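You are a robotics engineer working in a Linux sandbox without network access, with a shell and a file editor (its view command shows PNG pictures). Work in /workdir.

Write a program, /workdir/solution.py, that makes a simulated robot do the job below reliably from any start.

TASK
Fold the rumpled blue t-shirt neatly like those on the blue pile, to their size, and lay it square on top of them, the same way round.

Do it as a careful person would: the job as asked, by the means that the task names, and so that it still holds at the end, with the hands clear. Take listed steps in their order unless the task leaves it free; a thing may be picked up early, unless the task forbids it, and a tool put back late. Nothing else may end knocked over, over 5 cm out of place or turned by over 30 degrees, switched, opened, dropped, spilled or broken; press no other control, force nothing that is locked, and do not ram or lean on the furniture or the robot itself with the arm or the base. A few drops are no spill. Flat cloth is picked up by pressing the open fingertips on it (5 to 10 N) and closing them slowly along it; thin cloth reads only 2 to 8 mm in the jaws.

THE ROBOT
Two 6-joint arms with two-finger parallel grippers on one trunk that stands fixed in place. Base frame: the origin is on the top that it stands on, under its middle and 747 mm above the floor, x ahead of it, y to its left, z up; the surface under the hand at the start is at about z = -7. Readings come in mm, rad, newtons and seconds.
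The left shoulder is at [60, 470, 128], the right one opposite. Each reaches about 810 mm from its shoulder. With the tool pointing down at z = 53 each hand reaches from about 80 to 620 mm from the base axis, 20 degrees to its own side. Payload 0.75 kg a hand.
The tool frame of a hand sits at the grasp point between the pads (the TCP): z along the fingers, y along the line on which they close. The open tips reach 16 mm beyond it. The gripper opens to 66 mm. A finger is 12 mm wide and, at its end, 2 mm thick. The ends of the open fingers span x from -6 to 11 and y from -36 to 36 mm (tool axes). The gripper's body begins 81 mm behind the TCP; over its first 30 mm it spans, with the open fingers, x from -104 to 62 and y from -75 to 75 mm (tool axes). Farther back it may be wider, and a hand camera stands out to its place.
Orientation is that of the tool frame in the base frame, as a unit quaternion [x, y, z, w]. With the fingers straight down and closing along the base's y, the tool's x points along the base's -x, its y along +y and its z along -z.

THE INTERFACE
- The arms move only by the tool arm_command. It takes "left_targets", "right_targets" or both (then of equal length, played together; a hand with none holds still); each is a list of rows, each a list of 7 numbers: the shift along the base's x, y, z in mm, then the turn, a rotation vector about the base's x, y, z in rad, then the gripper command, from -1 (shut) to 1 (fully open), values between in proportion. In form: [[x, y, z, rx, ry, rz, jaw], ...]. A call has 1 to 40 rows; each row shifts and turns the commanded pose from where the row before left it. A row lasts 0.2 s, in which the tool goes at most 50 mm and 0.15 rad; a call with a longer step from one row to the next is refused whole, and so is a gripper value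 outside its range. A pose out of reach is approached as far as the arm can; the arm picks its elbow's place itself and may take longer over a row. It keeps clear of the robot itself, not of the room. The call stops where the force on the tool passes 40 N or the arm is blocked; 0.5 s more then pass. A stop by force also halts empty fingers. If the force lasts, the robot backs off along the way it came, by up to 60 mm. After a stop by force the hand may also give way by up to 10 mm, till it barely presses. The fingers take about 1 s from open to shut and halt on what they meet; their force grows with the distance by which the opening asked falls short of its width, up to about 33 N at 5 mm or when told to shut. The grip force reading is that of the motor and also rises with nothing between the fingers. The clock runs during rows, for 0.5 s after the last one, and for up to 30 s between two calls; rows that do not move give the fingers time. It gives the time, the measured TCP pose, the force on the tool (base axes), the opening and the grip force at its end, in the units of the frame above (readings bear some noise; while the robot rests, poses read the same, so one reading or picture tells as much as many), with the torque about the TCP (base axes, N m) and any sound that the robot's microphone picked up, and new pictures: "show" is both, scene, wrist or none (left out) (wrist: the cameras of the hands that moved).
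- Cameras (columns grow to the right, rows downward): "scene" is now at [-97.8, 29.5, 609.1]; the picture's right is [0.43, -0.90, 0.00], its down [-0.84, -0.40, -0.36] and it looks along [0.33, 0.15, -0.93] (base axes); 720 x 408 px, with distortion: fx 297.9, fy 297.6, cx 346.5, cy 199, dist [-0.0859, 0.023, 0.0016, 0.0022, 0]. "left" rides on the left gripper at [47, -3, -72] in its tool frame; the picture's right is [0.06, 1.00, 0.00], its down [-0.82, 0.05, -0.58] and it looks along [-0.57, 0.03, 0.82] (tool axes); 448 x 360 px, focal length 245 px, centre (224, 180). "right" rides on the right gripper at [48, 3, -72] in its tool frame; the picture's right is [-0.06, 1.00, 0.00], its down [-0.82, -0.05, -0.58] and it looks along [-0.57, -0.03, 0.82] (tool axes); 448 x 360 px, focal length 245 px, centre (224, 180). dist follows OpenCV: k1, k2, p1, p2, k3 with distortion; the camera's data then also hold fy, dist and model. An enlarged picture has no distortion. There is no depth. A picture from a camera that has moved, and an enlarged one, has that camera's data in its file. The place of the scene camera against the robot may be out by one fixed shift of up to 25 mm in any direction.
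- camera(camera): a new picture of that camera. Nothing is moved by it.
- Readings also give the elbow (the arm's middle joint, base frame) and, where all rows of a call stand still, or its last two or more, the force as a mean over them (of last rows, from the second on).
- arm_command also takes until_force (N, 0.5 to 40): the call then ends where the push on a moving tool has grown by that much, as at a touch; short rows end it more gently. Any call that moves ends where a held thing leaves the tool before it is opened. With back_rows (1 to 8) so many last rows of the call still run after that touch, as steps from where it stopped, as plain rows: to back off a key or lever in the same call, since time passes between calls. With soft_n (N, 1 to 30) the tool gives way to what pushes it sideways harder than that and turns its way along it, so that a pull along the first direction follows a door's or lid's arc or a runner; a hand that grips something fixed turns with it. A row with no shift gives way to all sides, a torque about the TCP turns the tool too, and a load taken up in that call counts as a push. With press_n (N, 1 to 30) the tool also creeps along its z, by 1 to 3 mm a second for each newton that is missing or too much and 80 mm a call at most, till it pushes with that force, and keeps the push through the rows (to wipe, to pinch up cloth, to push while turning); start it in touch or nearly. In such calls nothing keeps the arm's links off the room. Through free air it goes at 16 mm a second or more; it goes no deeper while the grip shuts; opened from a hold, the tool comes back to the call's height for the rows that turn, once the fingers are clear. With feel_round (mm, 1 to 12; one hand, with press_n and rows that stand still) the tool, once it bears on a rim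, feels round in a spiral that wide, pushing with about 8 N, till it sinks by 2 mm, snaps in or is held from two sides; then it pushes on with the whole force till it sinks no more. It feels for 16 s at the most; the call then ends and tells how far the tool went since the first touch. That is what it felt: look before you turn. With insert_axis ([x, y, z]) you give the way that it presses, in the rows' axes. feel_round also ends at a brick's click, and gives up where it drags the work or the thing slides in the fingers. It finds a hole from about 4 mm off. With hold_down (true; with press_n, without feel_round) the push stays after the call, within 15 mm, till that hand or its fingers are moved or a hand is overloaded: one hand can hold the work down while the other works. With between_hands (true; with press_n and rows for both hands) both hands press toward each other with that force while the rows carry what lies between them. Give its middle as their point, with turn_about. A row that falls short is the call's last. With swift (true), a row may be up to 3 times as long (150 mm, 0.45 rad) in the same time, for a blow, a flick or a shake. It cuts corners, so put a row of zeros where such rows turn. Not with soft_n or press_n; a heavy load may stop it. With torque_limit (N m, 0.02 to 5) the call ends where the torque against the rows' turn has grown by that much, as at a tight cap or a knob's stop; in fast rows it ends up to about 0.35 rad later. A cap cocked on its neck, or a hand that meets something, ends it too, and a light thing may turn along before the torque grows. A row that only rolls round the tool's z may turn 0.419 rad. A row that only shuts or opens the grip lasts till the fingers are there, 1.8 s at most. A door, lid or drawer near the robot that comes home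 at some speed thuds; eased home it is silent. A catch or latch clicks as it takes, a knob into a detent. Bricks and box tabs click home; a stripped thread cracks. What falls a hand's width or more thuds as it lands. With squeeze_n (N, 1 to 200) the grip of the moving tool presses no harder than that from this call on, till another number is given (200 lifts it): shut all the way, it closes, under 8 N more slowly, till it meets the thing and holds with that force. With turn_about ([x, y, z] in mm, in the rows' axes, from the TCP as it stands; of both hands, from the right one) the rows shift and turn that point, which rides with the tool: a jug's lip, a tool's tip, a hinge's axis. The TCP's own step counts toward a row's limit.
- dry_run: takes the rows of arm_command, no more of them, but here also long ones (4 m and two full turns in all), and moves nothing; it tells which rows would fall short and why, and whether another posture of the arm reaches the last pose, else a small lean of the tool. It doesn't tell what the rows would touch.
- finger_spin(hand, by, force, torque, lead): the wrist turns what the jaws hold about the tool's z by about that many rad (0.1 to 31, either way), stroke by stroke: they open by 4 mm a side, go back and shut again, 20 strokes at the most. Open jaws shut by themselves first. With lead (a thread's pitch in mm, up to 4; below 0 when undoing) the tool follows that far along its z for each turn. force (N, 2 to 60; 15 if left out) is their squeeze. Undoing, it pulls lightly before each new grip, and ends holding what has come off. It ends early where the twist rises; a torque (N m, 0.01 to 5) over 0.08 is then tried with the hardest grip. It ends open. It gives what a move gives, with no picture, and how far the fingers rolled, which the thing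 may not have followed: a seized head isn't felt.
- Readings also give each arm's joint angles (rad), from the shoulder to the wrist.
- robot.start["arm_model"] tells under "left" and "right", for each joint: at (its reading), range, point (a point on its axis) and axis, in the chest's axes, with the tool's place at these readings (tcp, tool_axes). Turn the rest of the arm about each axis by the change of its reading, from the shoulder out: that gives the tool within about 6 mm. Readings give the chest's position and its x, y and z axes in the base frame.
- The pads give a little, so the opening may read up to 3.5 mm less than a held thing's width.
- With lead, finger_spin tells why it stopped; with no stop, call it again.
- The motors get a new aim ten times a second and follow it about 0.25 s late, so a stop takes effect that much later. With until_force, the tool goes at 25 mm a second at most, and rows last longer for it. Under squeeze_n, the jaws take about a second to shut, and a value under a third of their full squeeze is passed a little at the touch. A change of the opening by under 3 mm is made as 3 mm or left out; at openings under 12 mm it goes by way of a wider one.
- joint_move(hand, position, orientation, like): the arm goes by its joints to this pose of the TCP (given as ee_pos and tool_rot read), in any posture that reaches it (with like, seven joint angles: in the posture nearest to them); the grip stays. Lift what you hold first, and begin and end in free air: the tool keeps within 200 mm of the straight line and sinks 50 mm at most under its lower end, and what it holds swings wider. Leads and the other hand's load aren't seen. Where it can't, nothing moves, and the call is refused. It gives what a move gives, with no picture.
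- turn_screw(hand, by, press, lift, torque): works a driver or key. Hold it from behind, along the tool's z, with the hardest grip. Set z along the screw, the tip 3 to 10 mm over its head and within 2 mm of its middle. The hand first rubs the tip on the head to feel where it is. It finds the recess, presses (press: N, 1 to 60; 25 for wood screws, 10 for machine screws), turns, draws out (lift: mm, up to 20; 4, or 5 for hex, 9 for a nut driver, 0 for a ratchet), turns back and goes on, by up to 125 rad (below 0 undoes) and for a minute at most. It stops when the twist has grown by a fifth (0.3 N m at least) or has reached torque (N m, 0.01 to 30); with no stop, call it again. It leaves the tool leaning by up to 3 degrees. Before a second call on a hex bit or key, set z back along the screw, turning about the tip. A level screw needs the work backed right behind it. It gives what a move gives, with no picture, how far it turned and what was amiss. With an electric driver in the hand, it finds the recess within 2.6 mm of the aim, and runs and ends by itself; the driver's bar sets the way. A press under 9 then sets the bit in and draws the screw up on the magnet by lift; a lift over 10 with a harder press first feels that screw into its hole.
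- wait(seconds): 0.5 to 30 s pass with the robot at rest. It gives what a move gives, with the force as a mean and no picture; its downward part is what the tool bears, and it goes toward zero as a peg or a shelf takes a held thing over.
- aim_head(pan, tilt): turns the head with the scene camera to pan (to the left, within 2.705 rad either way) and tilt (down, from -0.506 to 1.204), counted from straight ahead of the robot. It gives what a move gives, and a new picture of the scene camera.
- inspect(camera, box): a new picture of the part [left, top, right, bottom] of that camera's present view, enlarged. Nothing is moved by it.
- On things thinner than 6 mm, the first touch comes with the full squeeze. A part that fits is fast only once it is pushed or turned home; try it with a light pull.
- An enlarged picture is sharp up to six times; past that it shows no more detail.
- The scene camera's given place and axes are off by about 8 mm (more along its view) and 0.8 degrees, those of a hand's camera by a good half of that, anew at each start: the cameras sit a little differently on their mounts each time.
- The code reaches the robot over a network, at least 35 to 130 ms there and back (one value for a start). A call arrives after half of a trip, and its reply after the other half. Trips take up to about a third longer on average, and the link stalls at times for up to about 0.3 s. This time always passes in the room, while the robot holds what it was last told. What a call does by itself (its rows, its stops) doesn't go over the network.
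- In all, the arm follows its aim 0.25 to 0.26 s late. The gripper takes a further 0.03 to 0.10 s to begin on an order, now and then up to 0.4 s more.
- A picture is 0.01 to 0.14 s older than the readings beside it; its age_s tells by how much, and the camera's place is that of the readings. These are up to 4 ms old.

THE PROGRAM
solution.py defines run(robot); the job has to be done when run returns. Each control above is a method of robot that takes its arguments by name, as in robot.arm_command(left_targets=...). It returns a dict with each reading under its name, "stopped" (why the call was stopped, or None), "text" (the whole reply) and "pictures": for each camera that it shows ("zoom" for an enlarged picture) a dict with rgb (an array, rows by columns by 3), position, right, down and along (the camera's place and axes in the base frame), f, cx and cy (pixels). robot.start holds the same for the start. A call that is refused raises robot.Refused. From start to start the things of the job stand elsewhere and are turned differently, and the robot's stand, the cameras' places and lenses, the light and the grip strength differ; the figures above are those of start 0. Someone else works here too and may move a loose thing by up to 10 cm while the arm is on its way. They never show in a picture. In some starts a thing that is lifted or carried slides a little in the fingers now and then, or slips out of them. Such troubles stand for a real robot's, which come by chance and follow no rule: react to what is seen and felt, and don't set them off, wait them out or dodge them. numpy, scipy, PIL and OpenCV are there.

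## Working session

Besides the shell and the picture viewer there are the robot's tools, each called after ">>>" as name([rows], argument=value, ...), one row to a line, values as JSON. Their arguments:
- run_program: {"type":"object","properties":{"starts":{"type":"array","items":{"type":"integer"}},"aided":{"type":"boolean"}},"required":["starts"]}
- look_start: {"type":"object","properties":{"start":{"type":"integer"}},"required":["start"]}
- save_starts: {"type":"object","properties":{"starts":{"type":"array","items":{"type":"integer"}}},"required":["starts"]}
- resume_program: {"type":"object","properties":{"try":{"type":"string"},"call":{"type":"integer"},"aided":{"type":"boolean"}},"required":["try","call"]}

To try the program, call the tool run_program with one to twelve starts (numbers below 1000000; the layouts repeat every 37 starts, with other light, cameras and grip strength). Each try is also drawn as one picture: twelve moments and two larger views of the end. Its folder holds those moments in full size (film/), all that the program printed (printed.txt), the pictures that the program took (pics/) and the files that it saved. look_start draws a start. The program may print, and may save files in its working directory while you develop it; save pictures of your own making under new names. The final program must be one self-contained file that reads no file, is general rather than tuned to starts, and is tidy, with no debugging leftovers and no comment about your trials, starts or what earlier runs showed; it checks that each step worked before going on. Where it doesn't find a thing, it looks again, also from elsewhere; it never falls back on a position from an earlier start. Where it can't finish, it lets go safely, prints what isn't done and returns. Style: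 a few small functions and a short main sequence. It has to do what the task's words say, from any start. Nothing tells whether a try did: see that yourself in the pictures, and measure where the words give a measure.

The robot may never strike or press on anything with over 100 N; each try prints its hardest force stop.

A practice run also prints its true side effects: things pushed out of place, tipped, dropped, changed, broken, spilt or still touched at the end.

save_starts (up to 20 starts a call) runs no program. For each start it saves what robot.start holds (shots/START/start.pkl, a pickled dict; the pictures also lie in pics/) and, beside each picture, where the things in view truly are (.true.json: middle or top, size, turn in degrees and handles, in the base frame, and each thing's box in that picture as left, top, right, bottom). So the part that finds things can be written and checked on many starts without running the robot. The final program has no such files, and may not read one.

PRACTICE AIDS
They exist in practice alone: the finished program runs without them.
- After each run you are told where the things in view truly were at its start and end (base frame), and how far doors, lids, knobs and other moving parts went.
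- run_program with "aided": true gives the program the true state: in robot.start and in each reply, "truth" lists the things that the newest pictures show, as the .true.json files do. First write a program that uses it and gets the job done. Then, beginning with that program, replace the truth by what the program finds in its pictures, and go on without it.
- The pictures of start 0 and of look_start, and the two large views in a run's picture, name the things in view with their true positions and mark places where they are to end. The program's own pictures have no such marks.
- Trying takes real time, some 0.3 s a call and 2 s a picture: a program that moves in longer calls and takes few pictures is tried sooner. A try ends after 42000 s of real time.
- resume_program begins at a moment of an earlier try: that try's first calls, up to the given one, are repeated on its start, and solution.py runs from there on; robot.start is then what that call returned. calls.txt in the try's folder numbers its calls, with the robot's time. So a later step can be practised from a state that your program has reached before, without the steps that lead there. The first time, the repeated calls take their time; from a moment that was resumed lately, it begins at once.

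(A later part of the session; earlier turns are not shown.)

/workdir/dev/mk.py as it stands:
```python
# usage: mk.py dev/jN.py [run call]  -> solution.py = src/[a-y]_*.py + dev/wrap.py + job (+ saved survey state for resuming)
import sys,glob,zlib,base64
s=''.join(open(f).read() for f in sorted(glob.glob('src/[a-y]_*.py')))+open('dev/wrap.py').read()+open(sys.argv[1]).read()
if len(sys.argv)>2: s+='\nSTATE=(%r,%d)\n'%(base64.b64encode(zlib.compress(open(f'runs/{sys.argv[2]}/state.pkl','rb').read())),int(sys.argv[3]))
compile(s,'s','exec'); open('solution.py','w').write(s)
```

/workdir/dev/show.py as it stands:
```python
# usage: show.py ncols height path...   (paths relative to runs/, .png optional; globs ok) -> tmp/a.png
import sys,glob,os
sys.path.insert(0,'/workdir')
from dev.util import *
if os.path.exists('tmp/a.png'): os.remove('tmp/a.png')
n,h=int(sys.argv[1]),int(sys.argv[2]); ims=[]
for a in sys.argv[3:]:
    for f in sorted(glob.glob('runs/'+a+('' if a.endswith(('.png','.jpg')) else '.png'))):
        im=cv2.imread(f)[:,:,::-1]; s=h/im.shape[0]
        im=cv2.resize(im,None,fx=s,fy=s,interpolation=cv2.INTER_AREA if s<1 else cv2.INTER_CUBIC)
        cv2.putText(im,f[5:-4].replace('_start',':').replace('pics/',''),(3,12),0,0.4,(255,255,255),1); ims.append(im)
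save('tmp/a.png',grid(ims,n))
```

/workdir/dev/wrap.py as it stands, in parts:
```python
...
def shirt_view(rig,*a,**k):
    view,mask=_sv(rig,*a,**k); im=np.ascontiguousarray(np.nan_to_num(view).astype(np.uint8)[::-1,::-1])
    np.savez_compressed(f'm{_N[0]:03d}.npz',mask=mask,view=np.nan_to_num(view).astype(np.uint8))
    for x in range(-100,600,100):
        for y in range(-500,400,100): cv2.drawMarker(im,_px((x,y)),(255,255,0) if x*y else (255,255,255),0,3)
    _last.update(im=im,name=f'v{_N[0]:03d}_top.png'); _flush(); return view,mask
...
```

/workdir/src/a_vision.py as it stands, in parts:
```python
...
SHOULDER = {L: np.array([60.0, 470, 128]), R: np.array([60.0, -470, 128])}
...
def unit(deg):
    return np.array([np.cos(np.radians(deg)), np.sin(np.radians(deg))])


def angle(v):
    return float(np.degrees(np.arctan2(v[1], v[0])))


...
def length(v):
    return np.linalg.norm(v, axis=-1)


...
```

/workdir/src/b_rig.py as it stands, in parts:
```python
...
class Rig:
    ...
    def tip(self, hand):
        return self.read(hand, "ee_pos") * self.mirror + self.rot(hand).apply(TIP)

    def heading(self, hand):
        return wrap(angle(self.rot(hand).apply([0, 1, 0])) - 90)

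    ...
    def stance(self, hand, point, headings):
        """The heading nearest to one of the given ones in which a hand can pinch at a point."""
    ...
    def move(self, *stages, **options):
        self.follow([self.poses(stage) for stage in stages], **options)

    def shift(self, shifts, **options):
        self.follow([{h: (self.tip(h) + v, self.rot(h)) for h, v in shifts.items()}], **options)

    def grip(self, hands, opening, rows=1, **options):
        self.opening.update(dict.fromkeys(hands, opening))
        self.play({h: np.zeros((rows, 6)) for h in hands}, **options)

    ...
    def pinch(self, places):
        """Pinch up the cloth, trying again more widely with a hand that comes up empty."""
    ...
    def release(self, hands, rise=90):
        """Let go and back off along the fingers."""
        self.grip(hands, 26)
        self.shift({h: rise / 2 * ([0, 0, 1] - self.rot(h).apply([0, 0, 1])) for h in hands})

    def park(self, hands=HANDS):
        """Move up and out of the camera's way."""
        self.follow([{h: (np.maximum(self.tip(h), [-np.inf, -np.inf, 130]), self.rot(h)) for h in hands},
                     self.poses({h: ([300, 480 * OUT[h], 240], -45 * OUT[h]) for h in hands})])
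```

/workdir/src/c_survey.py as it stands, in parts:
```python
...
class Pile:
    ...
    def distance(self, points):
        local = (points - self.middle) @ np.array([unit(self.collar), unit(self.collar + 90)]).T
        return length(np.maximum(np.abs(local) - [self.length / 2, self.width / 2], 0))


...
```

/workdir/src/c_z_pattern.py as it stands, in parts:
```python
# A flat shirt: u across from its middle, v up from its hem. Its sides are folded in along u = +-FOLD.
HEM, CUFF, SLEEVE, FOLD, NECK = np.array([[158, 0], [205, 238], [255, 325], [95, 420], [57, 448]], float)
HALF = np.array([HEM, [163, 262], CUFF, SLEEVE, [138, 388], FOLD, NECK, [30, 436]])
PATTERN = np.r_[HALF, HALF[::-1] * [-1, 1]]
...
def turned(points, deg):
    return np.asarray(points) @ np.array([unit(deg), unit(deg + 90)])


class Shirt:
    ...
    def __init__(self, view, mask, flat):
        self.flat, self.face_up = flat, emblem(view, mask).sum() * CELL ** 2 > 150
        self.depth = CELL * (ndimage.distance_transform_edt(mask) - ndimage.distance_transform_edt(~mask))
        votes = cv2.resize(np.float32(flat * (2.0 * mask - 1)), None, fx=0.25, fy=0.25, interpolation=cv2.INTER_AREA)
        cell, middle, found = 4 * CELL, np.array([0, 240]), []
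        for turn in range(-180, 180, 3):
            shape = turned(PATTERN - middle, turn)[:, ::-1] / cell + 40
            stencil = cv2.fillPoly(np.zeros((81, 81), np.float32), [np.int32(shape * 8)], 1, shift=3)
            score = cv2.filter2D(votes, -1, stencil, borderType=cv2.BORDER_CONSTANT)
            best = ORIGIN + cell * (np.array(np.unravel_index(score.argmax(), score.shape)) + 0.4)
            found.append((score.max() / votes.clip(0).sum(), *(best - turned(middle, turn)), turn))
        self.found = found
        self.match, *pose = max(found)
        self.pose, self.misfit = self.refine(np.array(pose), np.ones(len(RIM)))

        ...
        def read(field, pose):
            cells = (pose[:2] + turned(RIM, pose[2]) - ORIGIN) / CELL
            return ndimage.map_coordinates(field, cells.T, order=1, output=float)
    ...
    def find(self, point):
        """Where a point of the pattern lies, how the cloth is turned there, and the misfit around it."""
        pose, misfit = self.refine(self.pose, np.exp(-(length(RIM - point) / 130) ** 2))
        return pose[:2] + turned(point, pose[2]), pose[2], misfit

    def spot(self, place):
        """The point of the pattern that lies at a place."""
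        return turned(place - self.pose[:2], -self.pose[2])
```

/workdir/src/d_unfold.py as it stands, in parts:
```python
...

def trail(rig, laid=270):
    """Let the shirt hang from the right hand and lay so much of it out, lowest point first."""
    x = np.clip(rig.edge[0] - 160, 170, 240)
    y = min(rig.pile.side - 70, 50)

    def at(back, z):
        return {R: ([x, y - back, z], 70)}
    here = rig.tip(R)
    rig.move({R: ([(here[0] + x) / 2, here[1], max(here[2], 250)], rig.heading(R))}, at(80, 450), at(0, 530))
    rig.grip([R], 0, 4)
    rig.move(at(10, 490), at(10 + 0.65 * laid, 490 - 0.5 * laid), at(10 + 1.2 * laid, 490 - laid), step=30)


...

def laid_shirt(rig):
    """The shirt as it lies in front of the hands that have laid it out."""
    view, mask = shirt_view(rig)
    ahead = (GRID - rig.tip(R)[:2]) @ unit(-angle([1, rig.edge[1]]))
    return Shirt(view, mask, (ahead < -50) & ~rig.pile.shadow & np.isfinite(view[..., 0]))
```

>>> resume_program(try="024_start45", call=28, aided=true)

```text
start 45: the program ran to its end; ended at 97 s after 22 calls; force stops 0; side effects: none; picture: runs/026_start45/film.png
truly, at the start (base frame, mm): rumpled blue t-shirt middle [295.0, -241.0, 19.0], its own corners (two of the hem, then the upper outer ends) [[276.0, -239.0, -5.0], [324.0, -285.0, -5.0], [355.0, -314.0, -1.0], [212.0, -188.0, -6.0]], the middle of its top edge [326.0, -351.0, -5.0], 24% lying open; folded blue t-shirt middle [176.0, 163.0, 45.0], turned 96.0 degrees
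truly, at the end (base frame, mm): rumpled blue t-shirt middle [304.0, -230.0, 0.0], its own corners (two of the hem, then the upper outer ends) [[183.0, -38.0, -5.0], [405.0, -35.0, 23.0], [280.0, -278.0, 6.0], [193.0, -313.0, -6.0]], the middle of its top edge [346.0, -419.0, -5.0], 65% lying open; folded blue t-shirt middle [176.0, 163.0, 45.0], turned 96.0 degrees; folded blue t-shirt middle [163.0, 162.0, 24.0], turned 97.0 degrees; folded blue t-shirt middle [172.0, 160.0, 3.0], turned 95.0 degrees
```

```bash
cd /workdir; cut -c1-260 runs/026_start45/log.txt; python3 dev/show.py 2 340 '026_*/v*top'
```

```text
shift #30 t61.6 r49  |r [420,-396,6] h89 t0 F[-6,2,2] g4.8  T[[332,-144,-5],[360,75,8],[157,-98,-1],[414,-386,7],[285,-320,-5]]
shift #31 t62.4 r57  |r [419,-386,5] h89 t1 F[-11,0,1] g4.8  T[[332,-143,-5],[360,75,8],[157,-98,-1],[413,-375,4],[284,-320,-5]]
shift #32 t63.1 r64  |r [419,-375,4] h89 t1 F[-10,-2,1] g4.8  T[[333,-140,-5],[361,76,8],[157,-98,-1],[414,-365,3],[284,-320,-4]]
shirt 0.94 [554.  14. 144.] 5.0 up
release.grip #34 t64.7 r78  |r [420,-377,4] h89 t1 F[-6,-2,0] g26.0  T[[327,-114,-5],[363,77,7],[147,-96,-5],[385,-332,20],[292,-304,-4]]
release.shift #35 t65.6 r84  |r [417,-375,77] h89 t3 F[-1,-1,-7] g26.0  T[[327,-114,-5],[363,77,7],[147,-96,-5],[385,-332,20],[292,-304,-4]]
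pinch.press.move #36 t67.6 r95  |r [245,-243,62] h57 t2 F[2,1,5] g40.0  T[[327,-114,-5],[363,77,7],[147,-96,-5],[385,-332,20],[292,-304,-4]]
pinch.press.move #37 t68.8 r103  |r [235,-246,4] h57 t0 F[0,2,4] g40.0  T[[327,-114,-5],[363,77,7],[147,-96,-5],[385,-332,20],[292,-304,-4]]
pinch.press.grip #38 t70.4 r114  |r [237,-245,-4] h57 t1 F[-1,-1,18] g40.0  T[[327,-114,-5],[363,77,7],[147,-96,-4],[385,-332,20],[292,-303,-4]]
pinch.grip #39 t76.0 r142  |r [237,-244,-4] h57 t1 F[1,4,13] g4.0  T[[327,-114,-5],[363,77,7],[146,-110,-3],[385,-332,20],[277,-295,-5]]
pinch.shift #40 t76.8 r146  |r [231,-251,17] h57 t2 F[-2,-1,-6] g3.6  T[[326,-114,-5],[363,77,7],[145,-114,-5],[385,-332,20],[274,-299,-5]]
lay_out.move #41 t79.5 r163  |l [268,23,381] h-84 t31 F[0,-1,-4] g2.4 |r [298,-284,353] h96 t1 F[-8,-5,-9] g3.6  T[[305,26,101],[270,23,383],[269,-243,186],[346,-289,65],[303,-308,295]]
lay_out.tighten.shift #42 t80.2 r167  |r [306,-300,350] h96 t1 F[8,7,10] g3.6  T[[307,20,103],[269,22,384],[270,-248,187],[336,-300,58],[311,-322,291]]
lay_out.tighten.shift #43 t85.8 r194 stopped in row 13 (right hand): the force on the tool changed by as much as was  |r [312,-408,343] h98 t3 F[-5,3,-6] g3.6  T[[301,-50,121],[264,19,386],[288,-286,230],[338,-329,56],[318,-423,280]]
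lay_out.move #44 t88.0 r207  |l [60,50,412] h-83 t26 F[1,-3,-6] g2.4 |r [104,-361,370] h95 t5 F[3,6,8] g3.6  T[[82,-11,138],[63,50,412],[73,-247,253],[127,-298,80],[115,-377,307]]
lay_out.move #45 t89.0 r212  |l [58,66,419] h-83 t23 F[0,3,-15] g2.4 |r [102,-362,356] h97 t5 F[1,11,9] g3.6  T[[88,5,151],[61,66,419],[85,-234,251],[132,-265,73],[119,-375,293]]
lay_out.move #46 t94.3 r244  |l [307,42,10] h-84 t29 F[3,-10,0] g2.4 |r [404,-371,3] h96 t30 F[-12,1,1] g3.6  T[[172,-37,-5],[310,45,9],[282,-265,6],[194,-309,-6],[355,-400,-5]]
shirt 0.89 [ 290.    4. -164.] 11.2 down
release.grip #48 t96.1 r258  |l [307,40,11] h-84 t29 F[1,-3,2] g26.4 |r [405,-374,2] h96 t30 F[-10,-2,1] g25.6  T[[183,-38,-5],[405,-35,23],[280,-278,6],[193,-313,-6],[346,-419,-5]]
release.shift #49 t97.2 r262  |l [285,46,79] h-85 t29 F[0,0,-5] g26.4 |r [428,-372,71] h96 t32 F[-3,-1,-5] g25.6  T[[183,-38,-5],[405,-35,23],[280,-278,6],[193,-313,-6],[346,-419,-5]]
```

View /workdir/tmp/a.png

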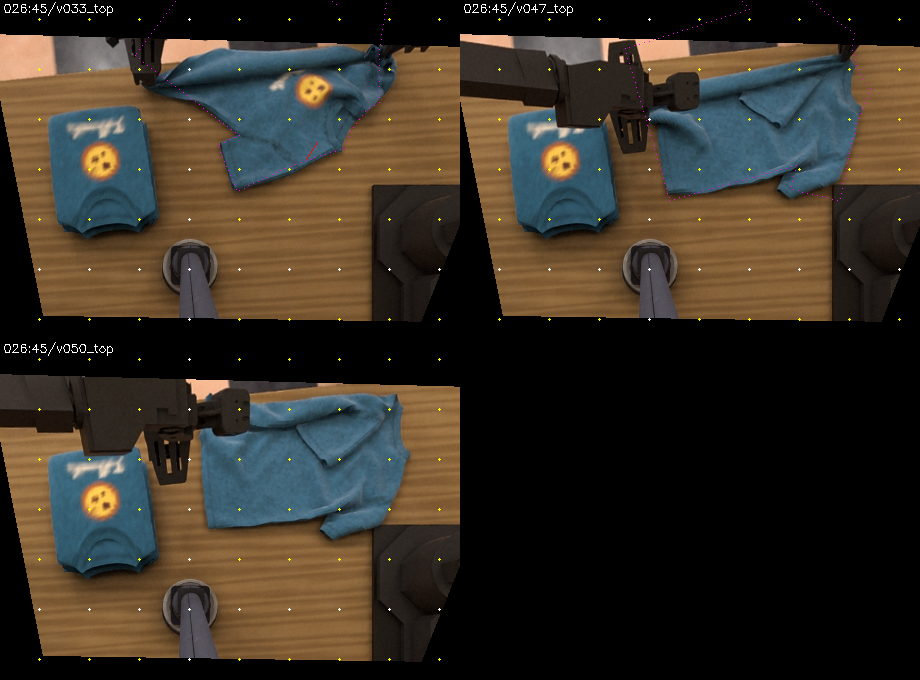

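```bash
cd /workdir
python3 - <<'E'
s=open('src/c_z_pattern.py').read()
s=s.replace("[[158, 0], [205, 238], [255, 325], [95, 420], [57, 448]]","[[152, 0], [205, 208], [255, 295], [95, 390], [57, 418]]").replace("[163, 262], CUFF, SLEEVE, [138, 388], FOLD, NECK, [30, 436]","[160, 235], CUFF, SLEEVE, [138, 361], FOLD, NECK, [30, 406]").replace("np.array([0, 240])","np.array([0, 220])")
open('src/c_z_pattern.py','w').write(s)
s=open('src/d_unfold.py').read()
a=s.index("def trail"); b=s.index("def laid_shirt")
s=s[:a]+'''def trail(rig):
    """Let the shirt hang from the right hand and lay it out straight, lowest point first."""
    x = np.clip(rig.edge[0] - 160, 170, 240)
    y = min(rig.pile.side - 60, 60)
    here = rig.tip(R)
    rig.move({R: ([(here[0] + x) / 2, here[1], max(here[2], 250)], rig.heading(R))},
             {R: ([x, y - 80, 450], 70)}, {R: ([x, y, 520], 70)})
    rig.grip([R], 0, 4)
    rig.move({R: ([x, y, 470], 70)}, {R: ([x, y - 140, 350], 70)}, {R: ([x, y - 270, 230], 80)},
             {R: ([240, y - 480, 25], 90)}, step=32)


def lay_out(rig, crease=False):
    """Hang the shirt from both hands and lay it out away from the robot, along the table's far edge.

    With crease, the hands hold a shoulder and the hem's corner, and that side is folded in on the way.
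    """
    away, lever, hang = -angle([1, rig.edge[1]]), 50, 300 if crease else 270
    span = length(rig.tip(L) - rig.tip(R)) + 15
    y = turned(rig.pile.middle, -away)[1] - rig.pile.width / 2 + (-45 if crease else 20)
    last = min(rig.edge[0] - 35, 380 if crease else 430)
    first = last - 1.25 * hang - 30 if crease else max(last - 1.25 * hang - 30, 60)

    def stage(x, z, swing=0, slack=0):
        left, right = turned([[max(x, 70) - lever * unit(swing)[1], y], [x, y - span + slack]], away)
        out = right - SHOULDER[R][:2]
        push = out * max(115 / length(out) - 1, 0)
        z += rig.table
        high = max(z + lever * unit(swing)[0], rig.pile.top + 50 - 4 * rig.pile.distance(left + push))
        return {L: ([*(left + push), high], away - 90, swing / 3), R: ([*(right + push), z], away + 90, swing / 3)}
    rig.move({h: (np.maximum(rig.tip(h), [130, -np.inf, 170]), rig.heading(h)) for h in HANDS},
             stage(230, hang + 60), stage(first, hang + 40), step=38)
    rig.move(stage(first, hang + 10), step=10)
    stages = [stage(min(first + 30 + 1.25 * (hang - z), last), z + 8) for z in np.linspace(hang - 45, 0, 7)]
    rig.move(*stages, stage(last, 10, 45 * crease), stage(last, 10, 85 * crease, 15), step=32)


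'''+s[b:]
open('src/d_unfold.py','w').write(s)
E
cat > dev/j3.py <<'E'
def job(rig):
    rig.shift({R:[0,75,5]}); rig.release([R])
    s=laid_shirt(rig)
    side=np.sign(s.spot(rig.tip(L)[:2])[0])
    p,turn,m=s.find((FOLD-[0,22])*[side,1])
    rig.pinch({R:(p,rig.stance(R,p,[turn-90]))})
    lay_out(rig,True)
    laid_shirt(rig)
    rig.release(HANDS); rig.park(); shirt_view(rig)
E
python3 dev/mk.py dev/j3.py 024_start45 28
```

```text
(no output)
```

>>> resume_program(try="024_start45", call=28, aided=true)

```text
start 45: the program ran to its end; ended at 93 s after 18 calls; force stops 0; side effects: none; picture: runs/027_start45/film.png
truly, at the start (base frame, mm): rumpled blue t-shirt middle [295.0, -241.0, 19.0], its own corners (two of the hem, then the upper outer ends) [[276.0, -239.0, -5.0], [324.0, -285.0, -5.0], [355.0, -314.0, -1.0], [212.0, -188.0, -6.0]], the middle of its top edge [326.0, -351.0, -5.0], 24% lying open; folded blue t-shirt middle [176.0, 163.0, 45.0], turned 96.0 degrees
truly, at the end (base frame, mm): rumpled blue t-shirt middle [288.0, -184.0, -1.0], its own corners (two of the hem, then the upper outer ends) [[137.0, -23.0, -5.0], [379.0, 56.0, 4.0], [268.0, -244.0, 5.0], [134.0, -317.0, -6.0]], the middle of its top edge [365.0, -365.0, -5.0], 71% lying open; folded blue t-shirt middle [176.0, 163.0, 45.0], turned 96.0 degrees; folded blue t-shirt middle [163.0, 162.0, 24.0], turned 97.0 degrees; folded blue t-shirt middle [172.0, 160.0, 3.0], turned 95.0 degrees
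```

```bash
cd /workdir; cut -c1-260 runs/027_start45/log.txt | grep -v press; python3 dev/show.py 2 340 '027_*/v*top'
```

```text
shift #30 t61.8 r51  |r [419,-340,8] h89 t1 F[-10,-3,-1] g4.8  T[[332,-131,-5],[362,77,8],[157,-98,-2],[414,-330,6],[286,-319,-5]]
release.grip #31 t62.9 r59  |r [418,-339,8] h89 t1 F[-5,-4,0] g26.0  T[[331,-125,-5],[363,77,7],[154,-99,-3],[405,-331,12],[288,-315,-5]]
release.shift #32 t63.9 r64  |r [421,-338,82] h89 t3 F[-2,0,-5] g26.0  T[[331,-125,-5],[363,77,7],[154,-99,-3],[403,-330,16],[288,-315,-5]]
shirt 0.95 [522.  16. 148.] 5.6 up
pinch.grip #37 t74.5 r125  |r [239,-242,-4] h60 t1 F[-1,1,11] g4.0  T[[330,-123,-5],[363,77,7],[151,-116,-2],[404,-329,16],[277,-305,-5]]
pinch.shift #38 t75.3 r130  |r [233,-252,14] h60 t2 F[-2,-1,-7] g3.6  T[[328,-122,-5],[363,77,7],[150,-117,-4],[404,-329,16],[276,-310,-5]]
lay_out.move #39 t80.0 r167  |l [72,6,375] h-84 t26 F[0,0,-4] g2.4 |r [19,-356,350] h96 t5 F[-2,3,9] g3.6  T[[90,-42,95],[75,7,375],[8,-271,202],[51,-329,54],[19,-382,283]]
lay_out.move #40 t81.7 r179  |l [68,16,365] h-84 t19 F[-1,12,-12] g2.4 |r [14,-364,305] h96 t1 F[-1,4,8] g3.6  T[[103,-21,82],[71,16,365],[30,-253,175],[75,-302,13],[27,-390,237]]
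lay_out.move #41 t87.8 r226  |l [328,40,3] h-84 t29 F[3,-8,1] g2.4 |r [412,-314,1] h97 t31 F[-12,-4,1] g3.6  T[[137,-23,-5],[332,43,2],[268,-244,5],[134,-317,-6],[364,-363,-5]]
shirt 0.91 [ 265.   12. -162.] 8.9 down
release.grip #43 t89.1 r239  |l [329,40,3] h-84 t29 F[3,-4,-1] g25.6 |r [413,-314,1] h97 t31 F[-12,-4,0] g25.6  T[[137,-23,-5],[337,42,9],[268,-244,5],[134,-317,-6],[365,-365,-5]]
release.shift #44 t90.1 r247  |l [307,36,75] h-85 t29 F[0,0,-4] g26.4 |r [433,-309,72] h97 t33 F[-6,-2,-5] g25.6  T[[137,-23,-5],[379,56,4],[268,-244,5],[134,-317,-6],[365,-365,-5]]
park #45 t93.3 r254  |l [299,477,259] h-44 t2 F[-5,0,-5] g26.4 |r [309,-478,252] h46 t1 F[7,1,6] g25.6  T[[137,-23,-5],[379,56,4],[268,-244,5],[134,-317,-6],[365,-365,-5]]
```

View /workdir/tmp/a.png

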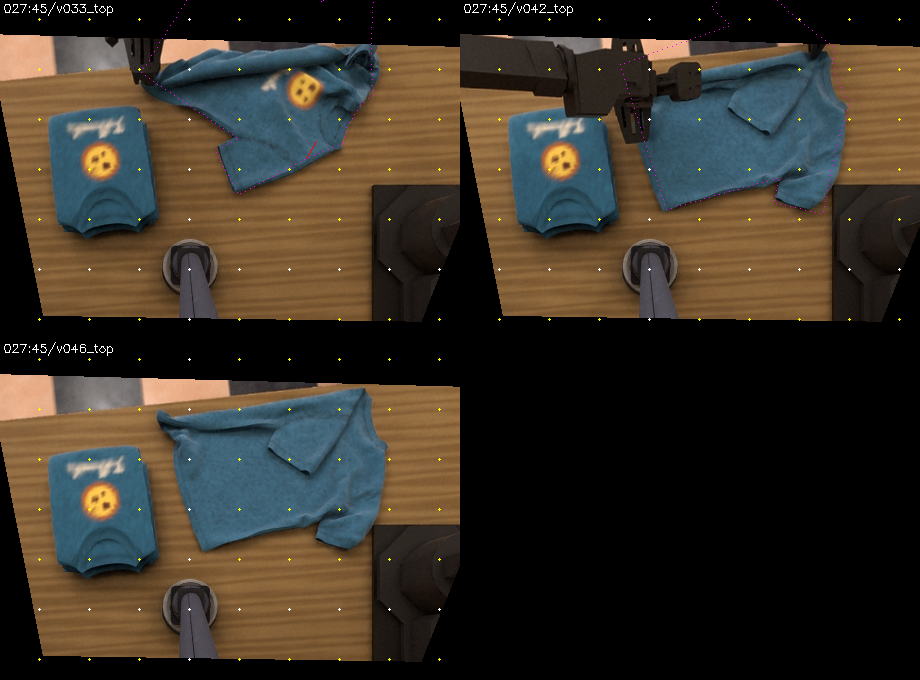

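```bash
cd /workdir && ls -la . src dev && wc -l src/*.py
```

```text
.:
total 76
drwxr-xr-x  9 agent agent  4096 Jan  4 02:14 .
drwxr-xr-x 22 root  root   4096 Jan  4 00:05 ..
drwxr-xr-x  2 agent agent  4096 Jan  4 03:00 dev
drwxr-xr-x  2 agent agent  4096 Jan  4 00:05 pics
drwxr-xr-x 76 agent agent  4096 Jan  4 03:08 runs
drwxr-xr-x 39 agent agent  4096 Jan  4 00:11 shots
-rw-r--r--  1 agent agent 31118 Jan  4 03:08 solution.py
drwxr-xr-x  2 agent agent  4096 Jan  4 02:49 src
drwxr-xr-x  3 agent agent  4096 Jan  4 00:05 start0
drwxr-xr-x  2 agent agent  4096 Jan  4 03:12 tmp

dev:
total 132
drwxr-xr-x 2 agent agent 4096 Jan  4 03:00 .
drwxr-xr-x 9 agent agent 4096 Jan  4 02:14 ..
-rw-r--r-- 1 agent agent 2037 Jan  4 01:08 cal.py
-rw-r--r-- 1 agent agent  259 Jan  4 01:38 e10.py
-rw-r--r-- 1 agent agent  621 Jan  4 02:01 e11.py
-rw-r--r-- 1 agent agent  947 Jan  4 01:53 e12.py
-rw-r--r-- 1 agent agent  634 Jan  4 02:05 e13.py
-rw-r--r-- 1 agent agent  291 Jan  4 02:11 e14.py
-rw-r--r-- 1 agent agent 1088 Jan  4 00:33 e2.py
-rw-r--r-- 1 agent agent 1769 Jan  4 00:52 e3.py
-rw-r--r-- 1 agent agent 1672 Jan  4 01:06 e4.py
-rw-r--r-- 1 agent agent  645 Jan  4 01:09 e5.py
-rw-r--r-- 1 agent agent  524 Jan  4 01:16 e6.py
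-rw-r--r-- 1 agent agent  457 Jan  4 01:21 e7.py
-rw-r--r-- 1 agent agent  545 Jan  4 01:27 e8.py
-rw-r--r-- 1 agent agent  700 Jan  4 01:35 e9.py
-rw-r--r-- 1 agent agent 1267 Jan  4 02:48 fit.py
-rw-r--r-- 1 agent agent  267 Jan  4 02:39 j1.py
-rw-r--r-- 1 agent agent 1177 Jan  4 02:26 j2.py
-rw-r--r-- 1 agent agent  313 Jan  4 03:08 j3.py
-rw-r--r-- 1 agent agent 3883 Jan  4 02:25 layouts.pkl
-rw-r--r-- 1 agent agent 8211 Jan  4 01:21 lib0.py
-rw-r--r-- 1 agent agent 8560 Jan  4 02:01 lib1.py
-rw-r--r-- 1 agent agent  477 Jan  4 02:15 mk.py
-rw-r--r-- 1 agent agent  469 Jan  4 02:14 off.py
-rw-r--r-- 1 agent agent  690 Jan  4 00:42 show.py
-rw-r--r-- 1 agent agent 1033 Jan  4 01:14 tv.py
-rw-r--r-- 1 agent agent 1364 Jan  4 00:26 util.py
-rw-r--r-- 1 agent agent 3966 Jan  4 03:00 wrap.py

src:
total 40
drwxr-xr-x 2 agent agent 4096 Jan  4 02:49 .
drwxr-xr-x 9 agent agent 4096 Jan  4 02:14 ..
-rw-r--r-- 1 agent agent 6967 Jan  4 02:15 a_vision.py
-rw-r--r-- 1 agent agent 9982 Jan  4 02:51 b_rig.py
-rw-r--r-- 1 agent agent 2683 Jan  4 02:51 c_survey.py
-rw-r--r-- 1 agent agent 2832 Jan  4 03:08 c_z_pattern.py
-rw-r--r-- 1 agent agent 3243 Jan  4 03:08 d_unfold.py
  161 src/a_vision.py
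  195 src/b_rig.py
   54 src/c_survey.py
   50 src/c_z_pattern.py
   68 src/d_unfold.py
  528 total
```

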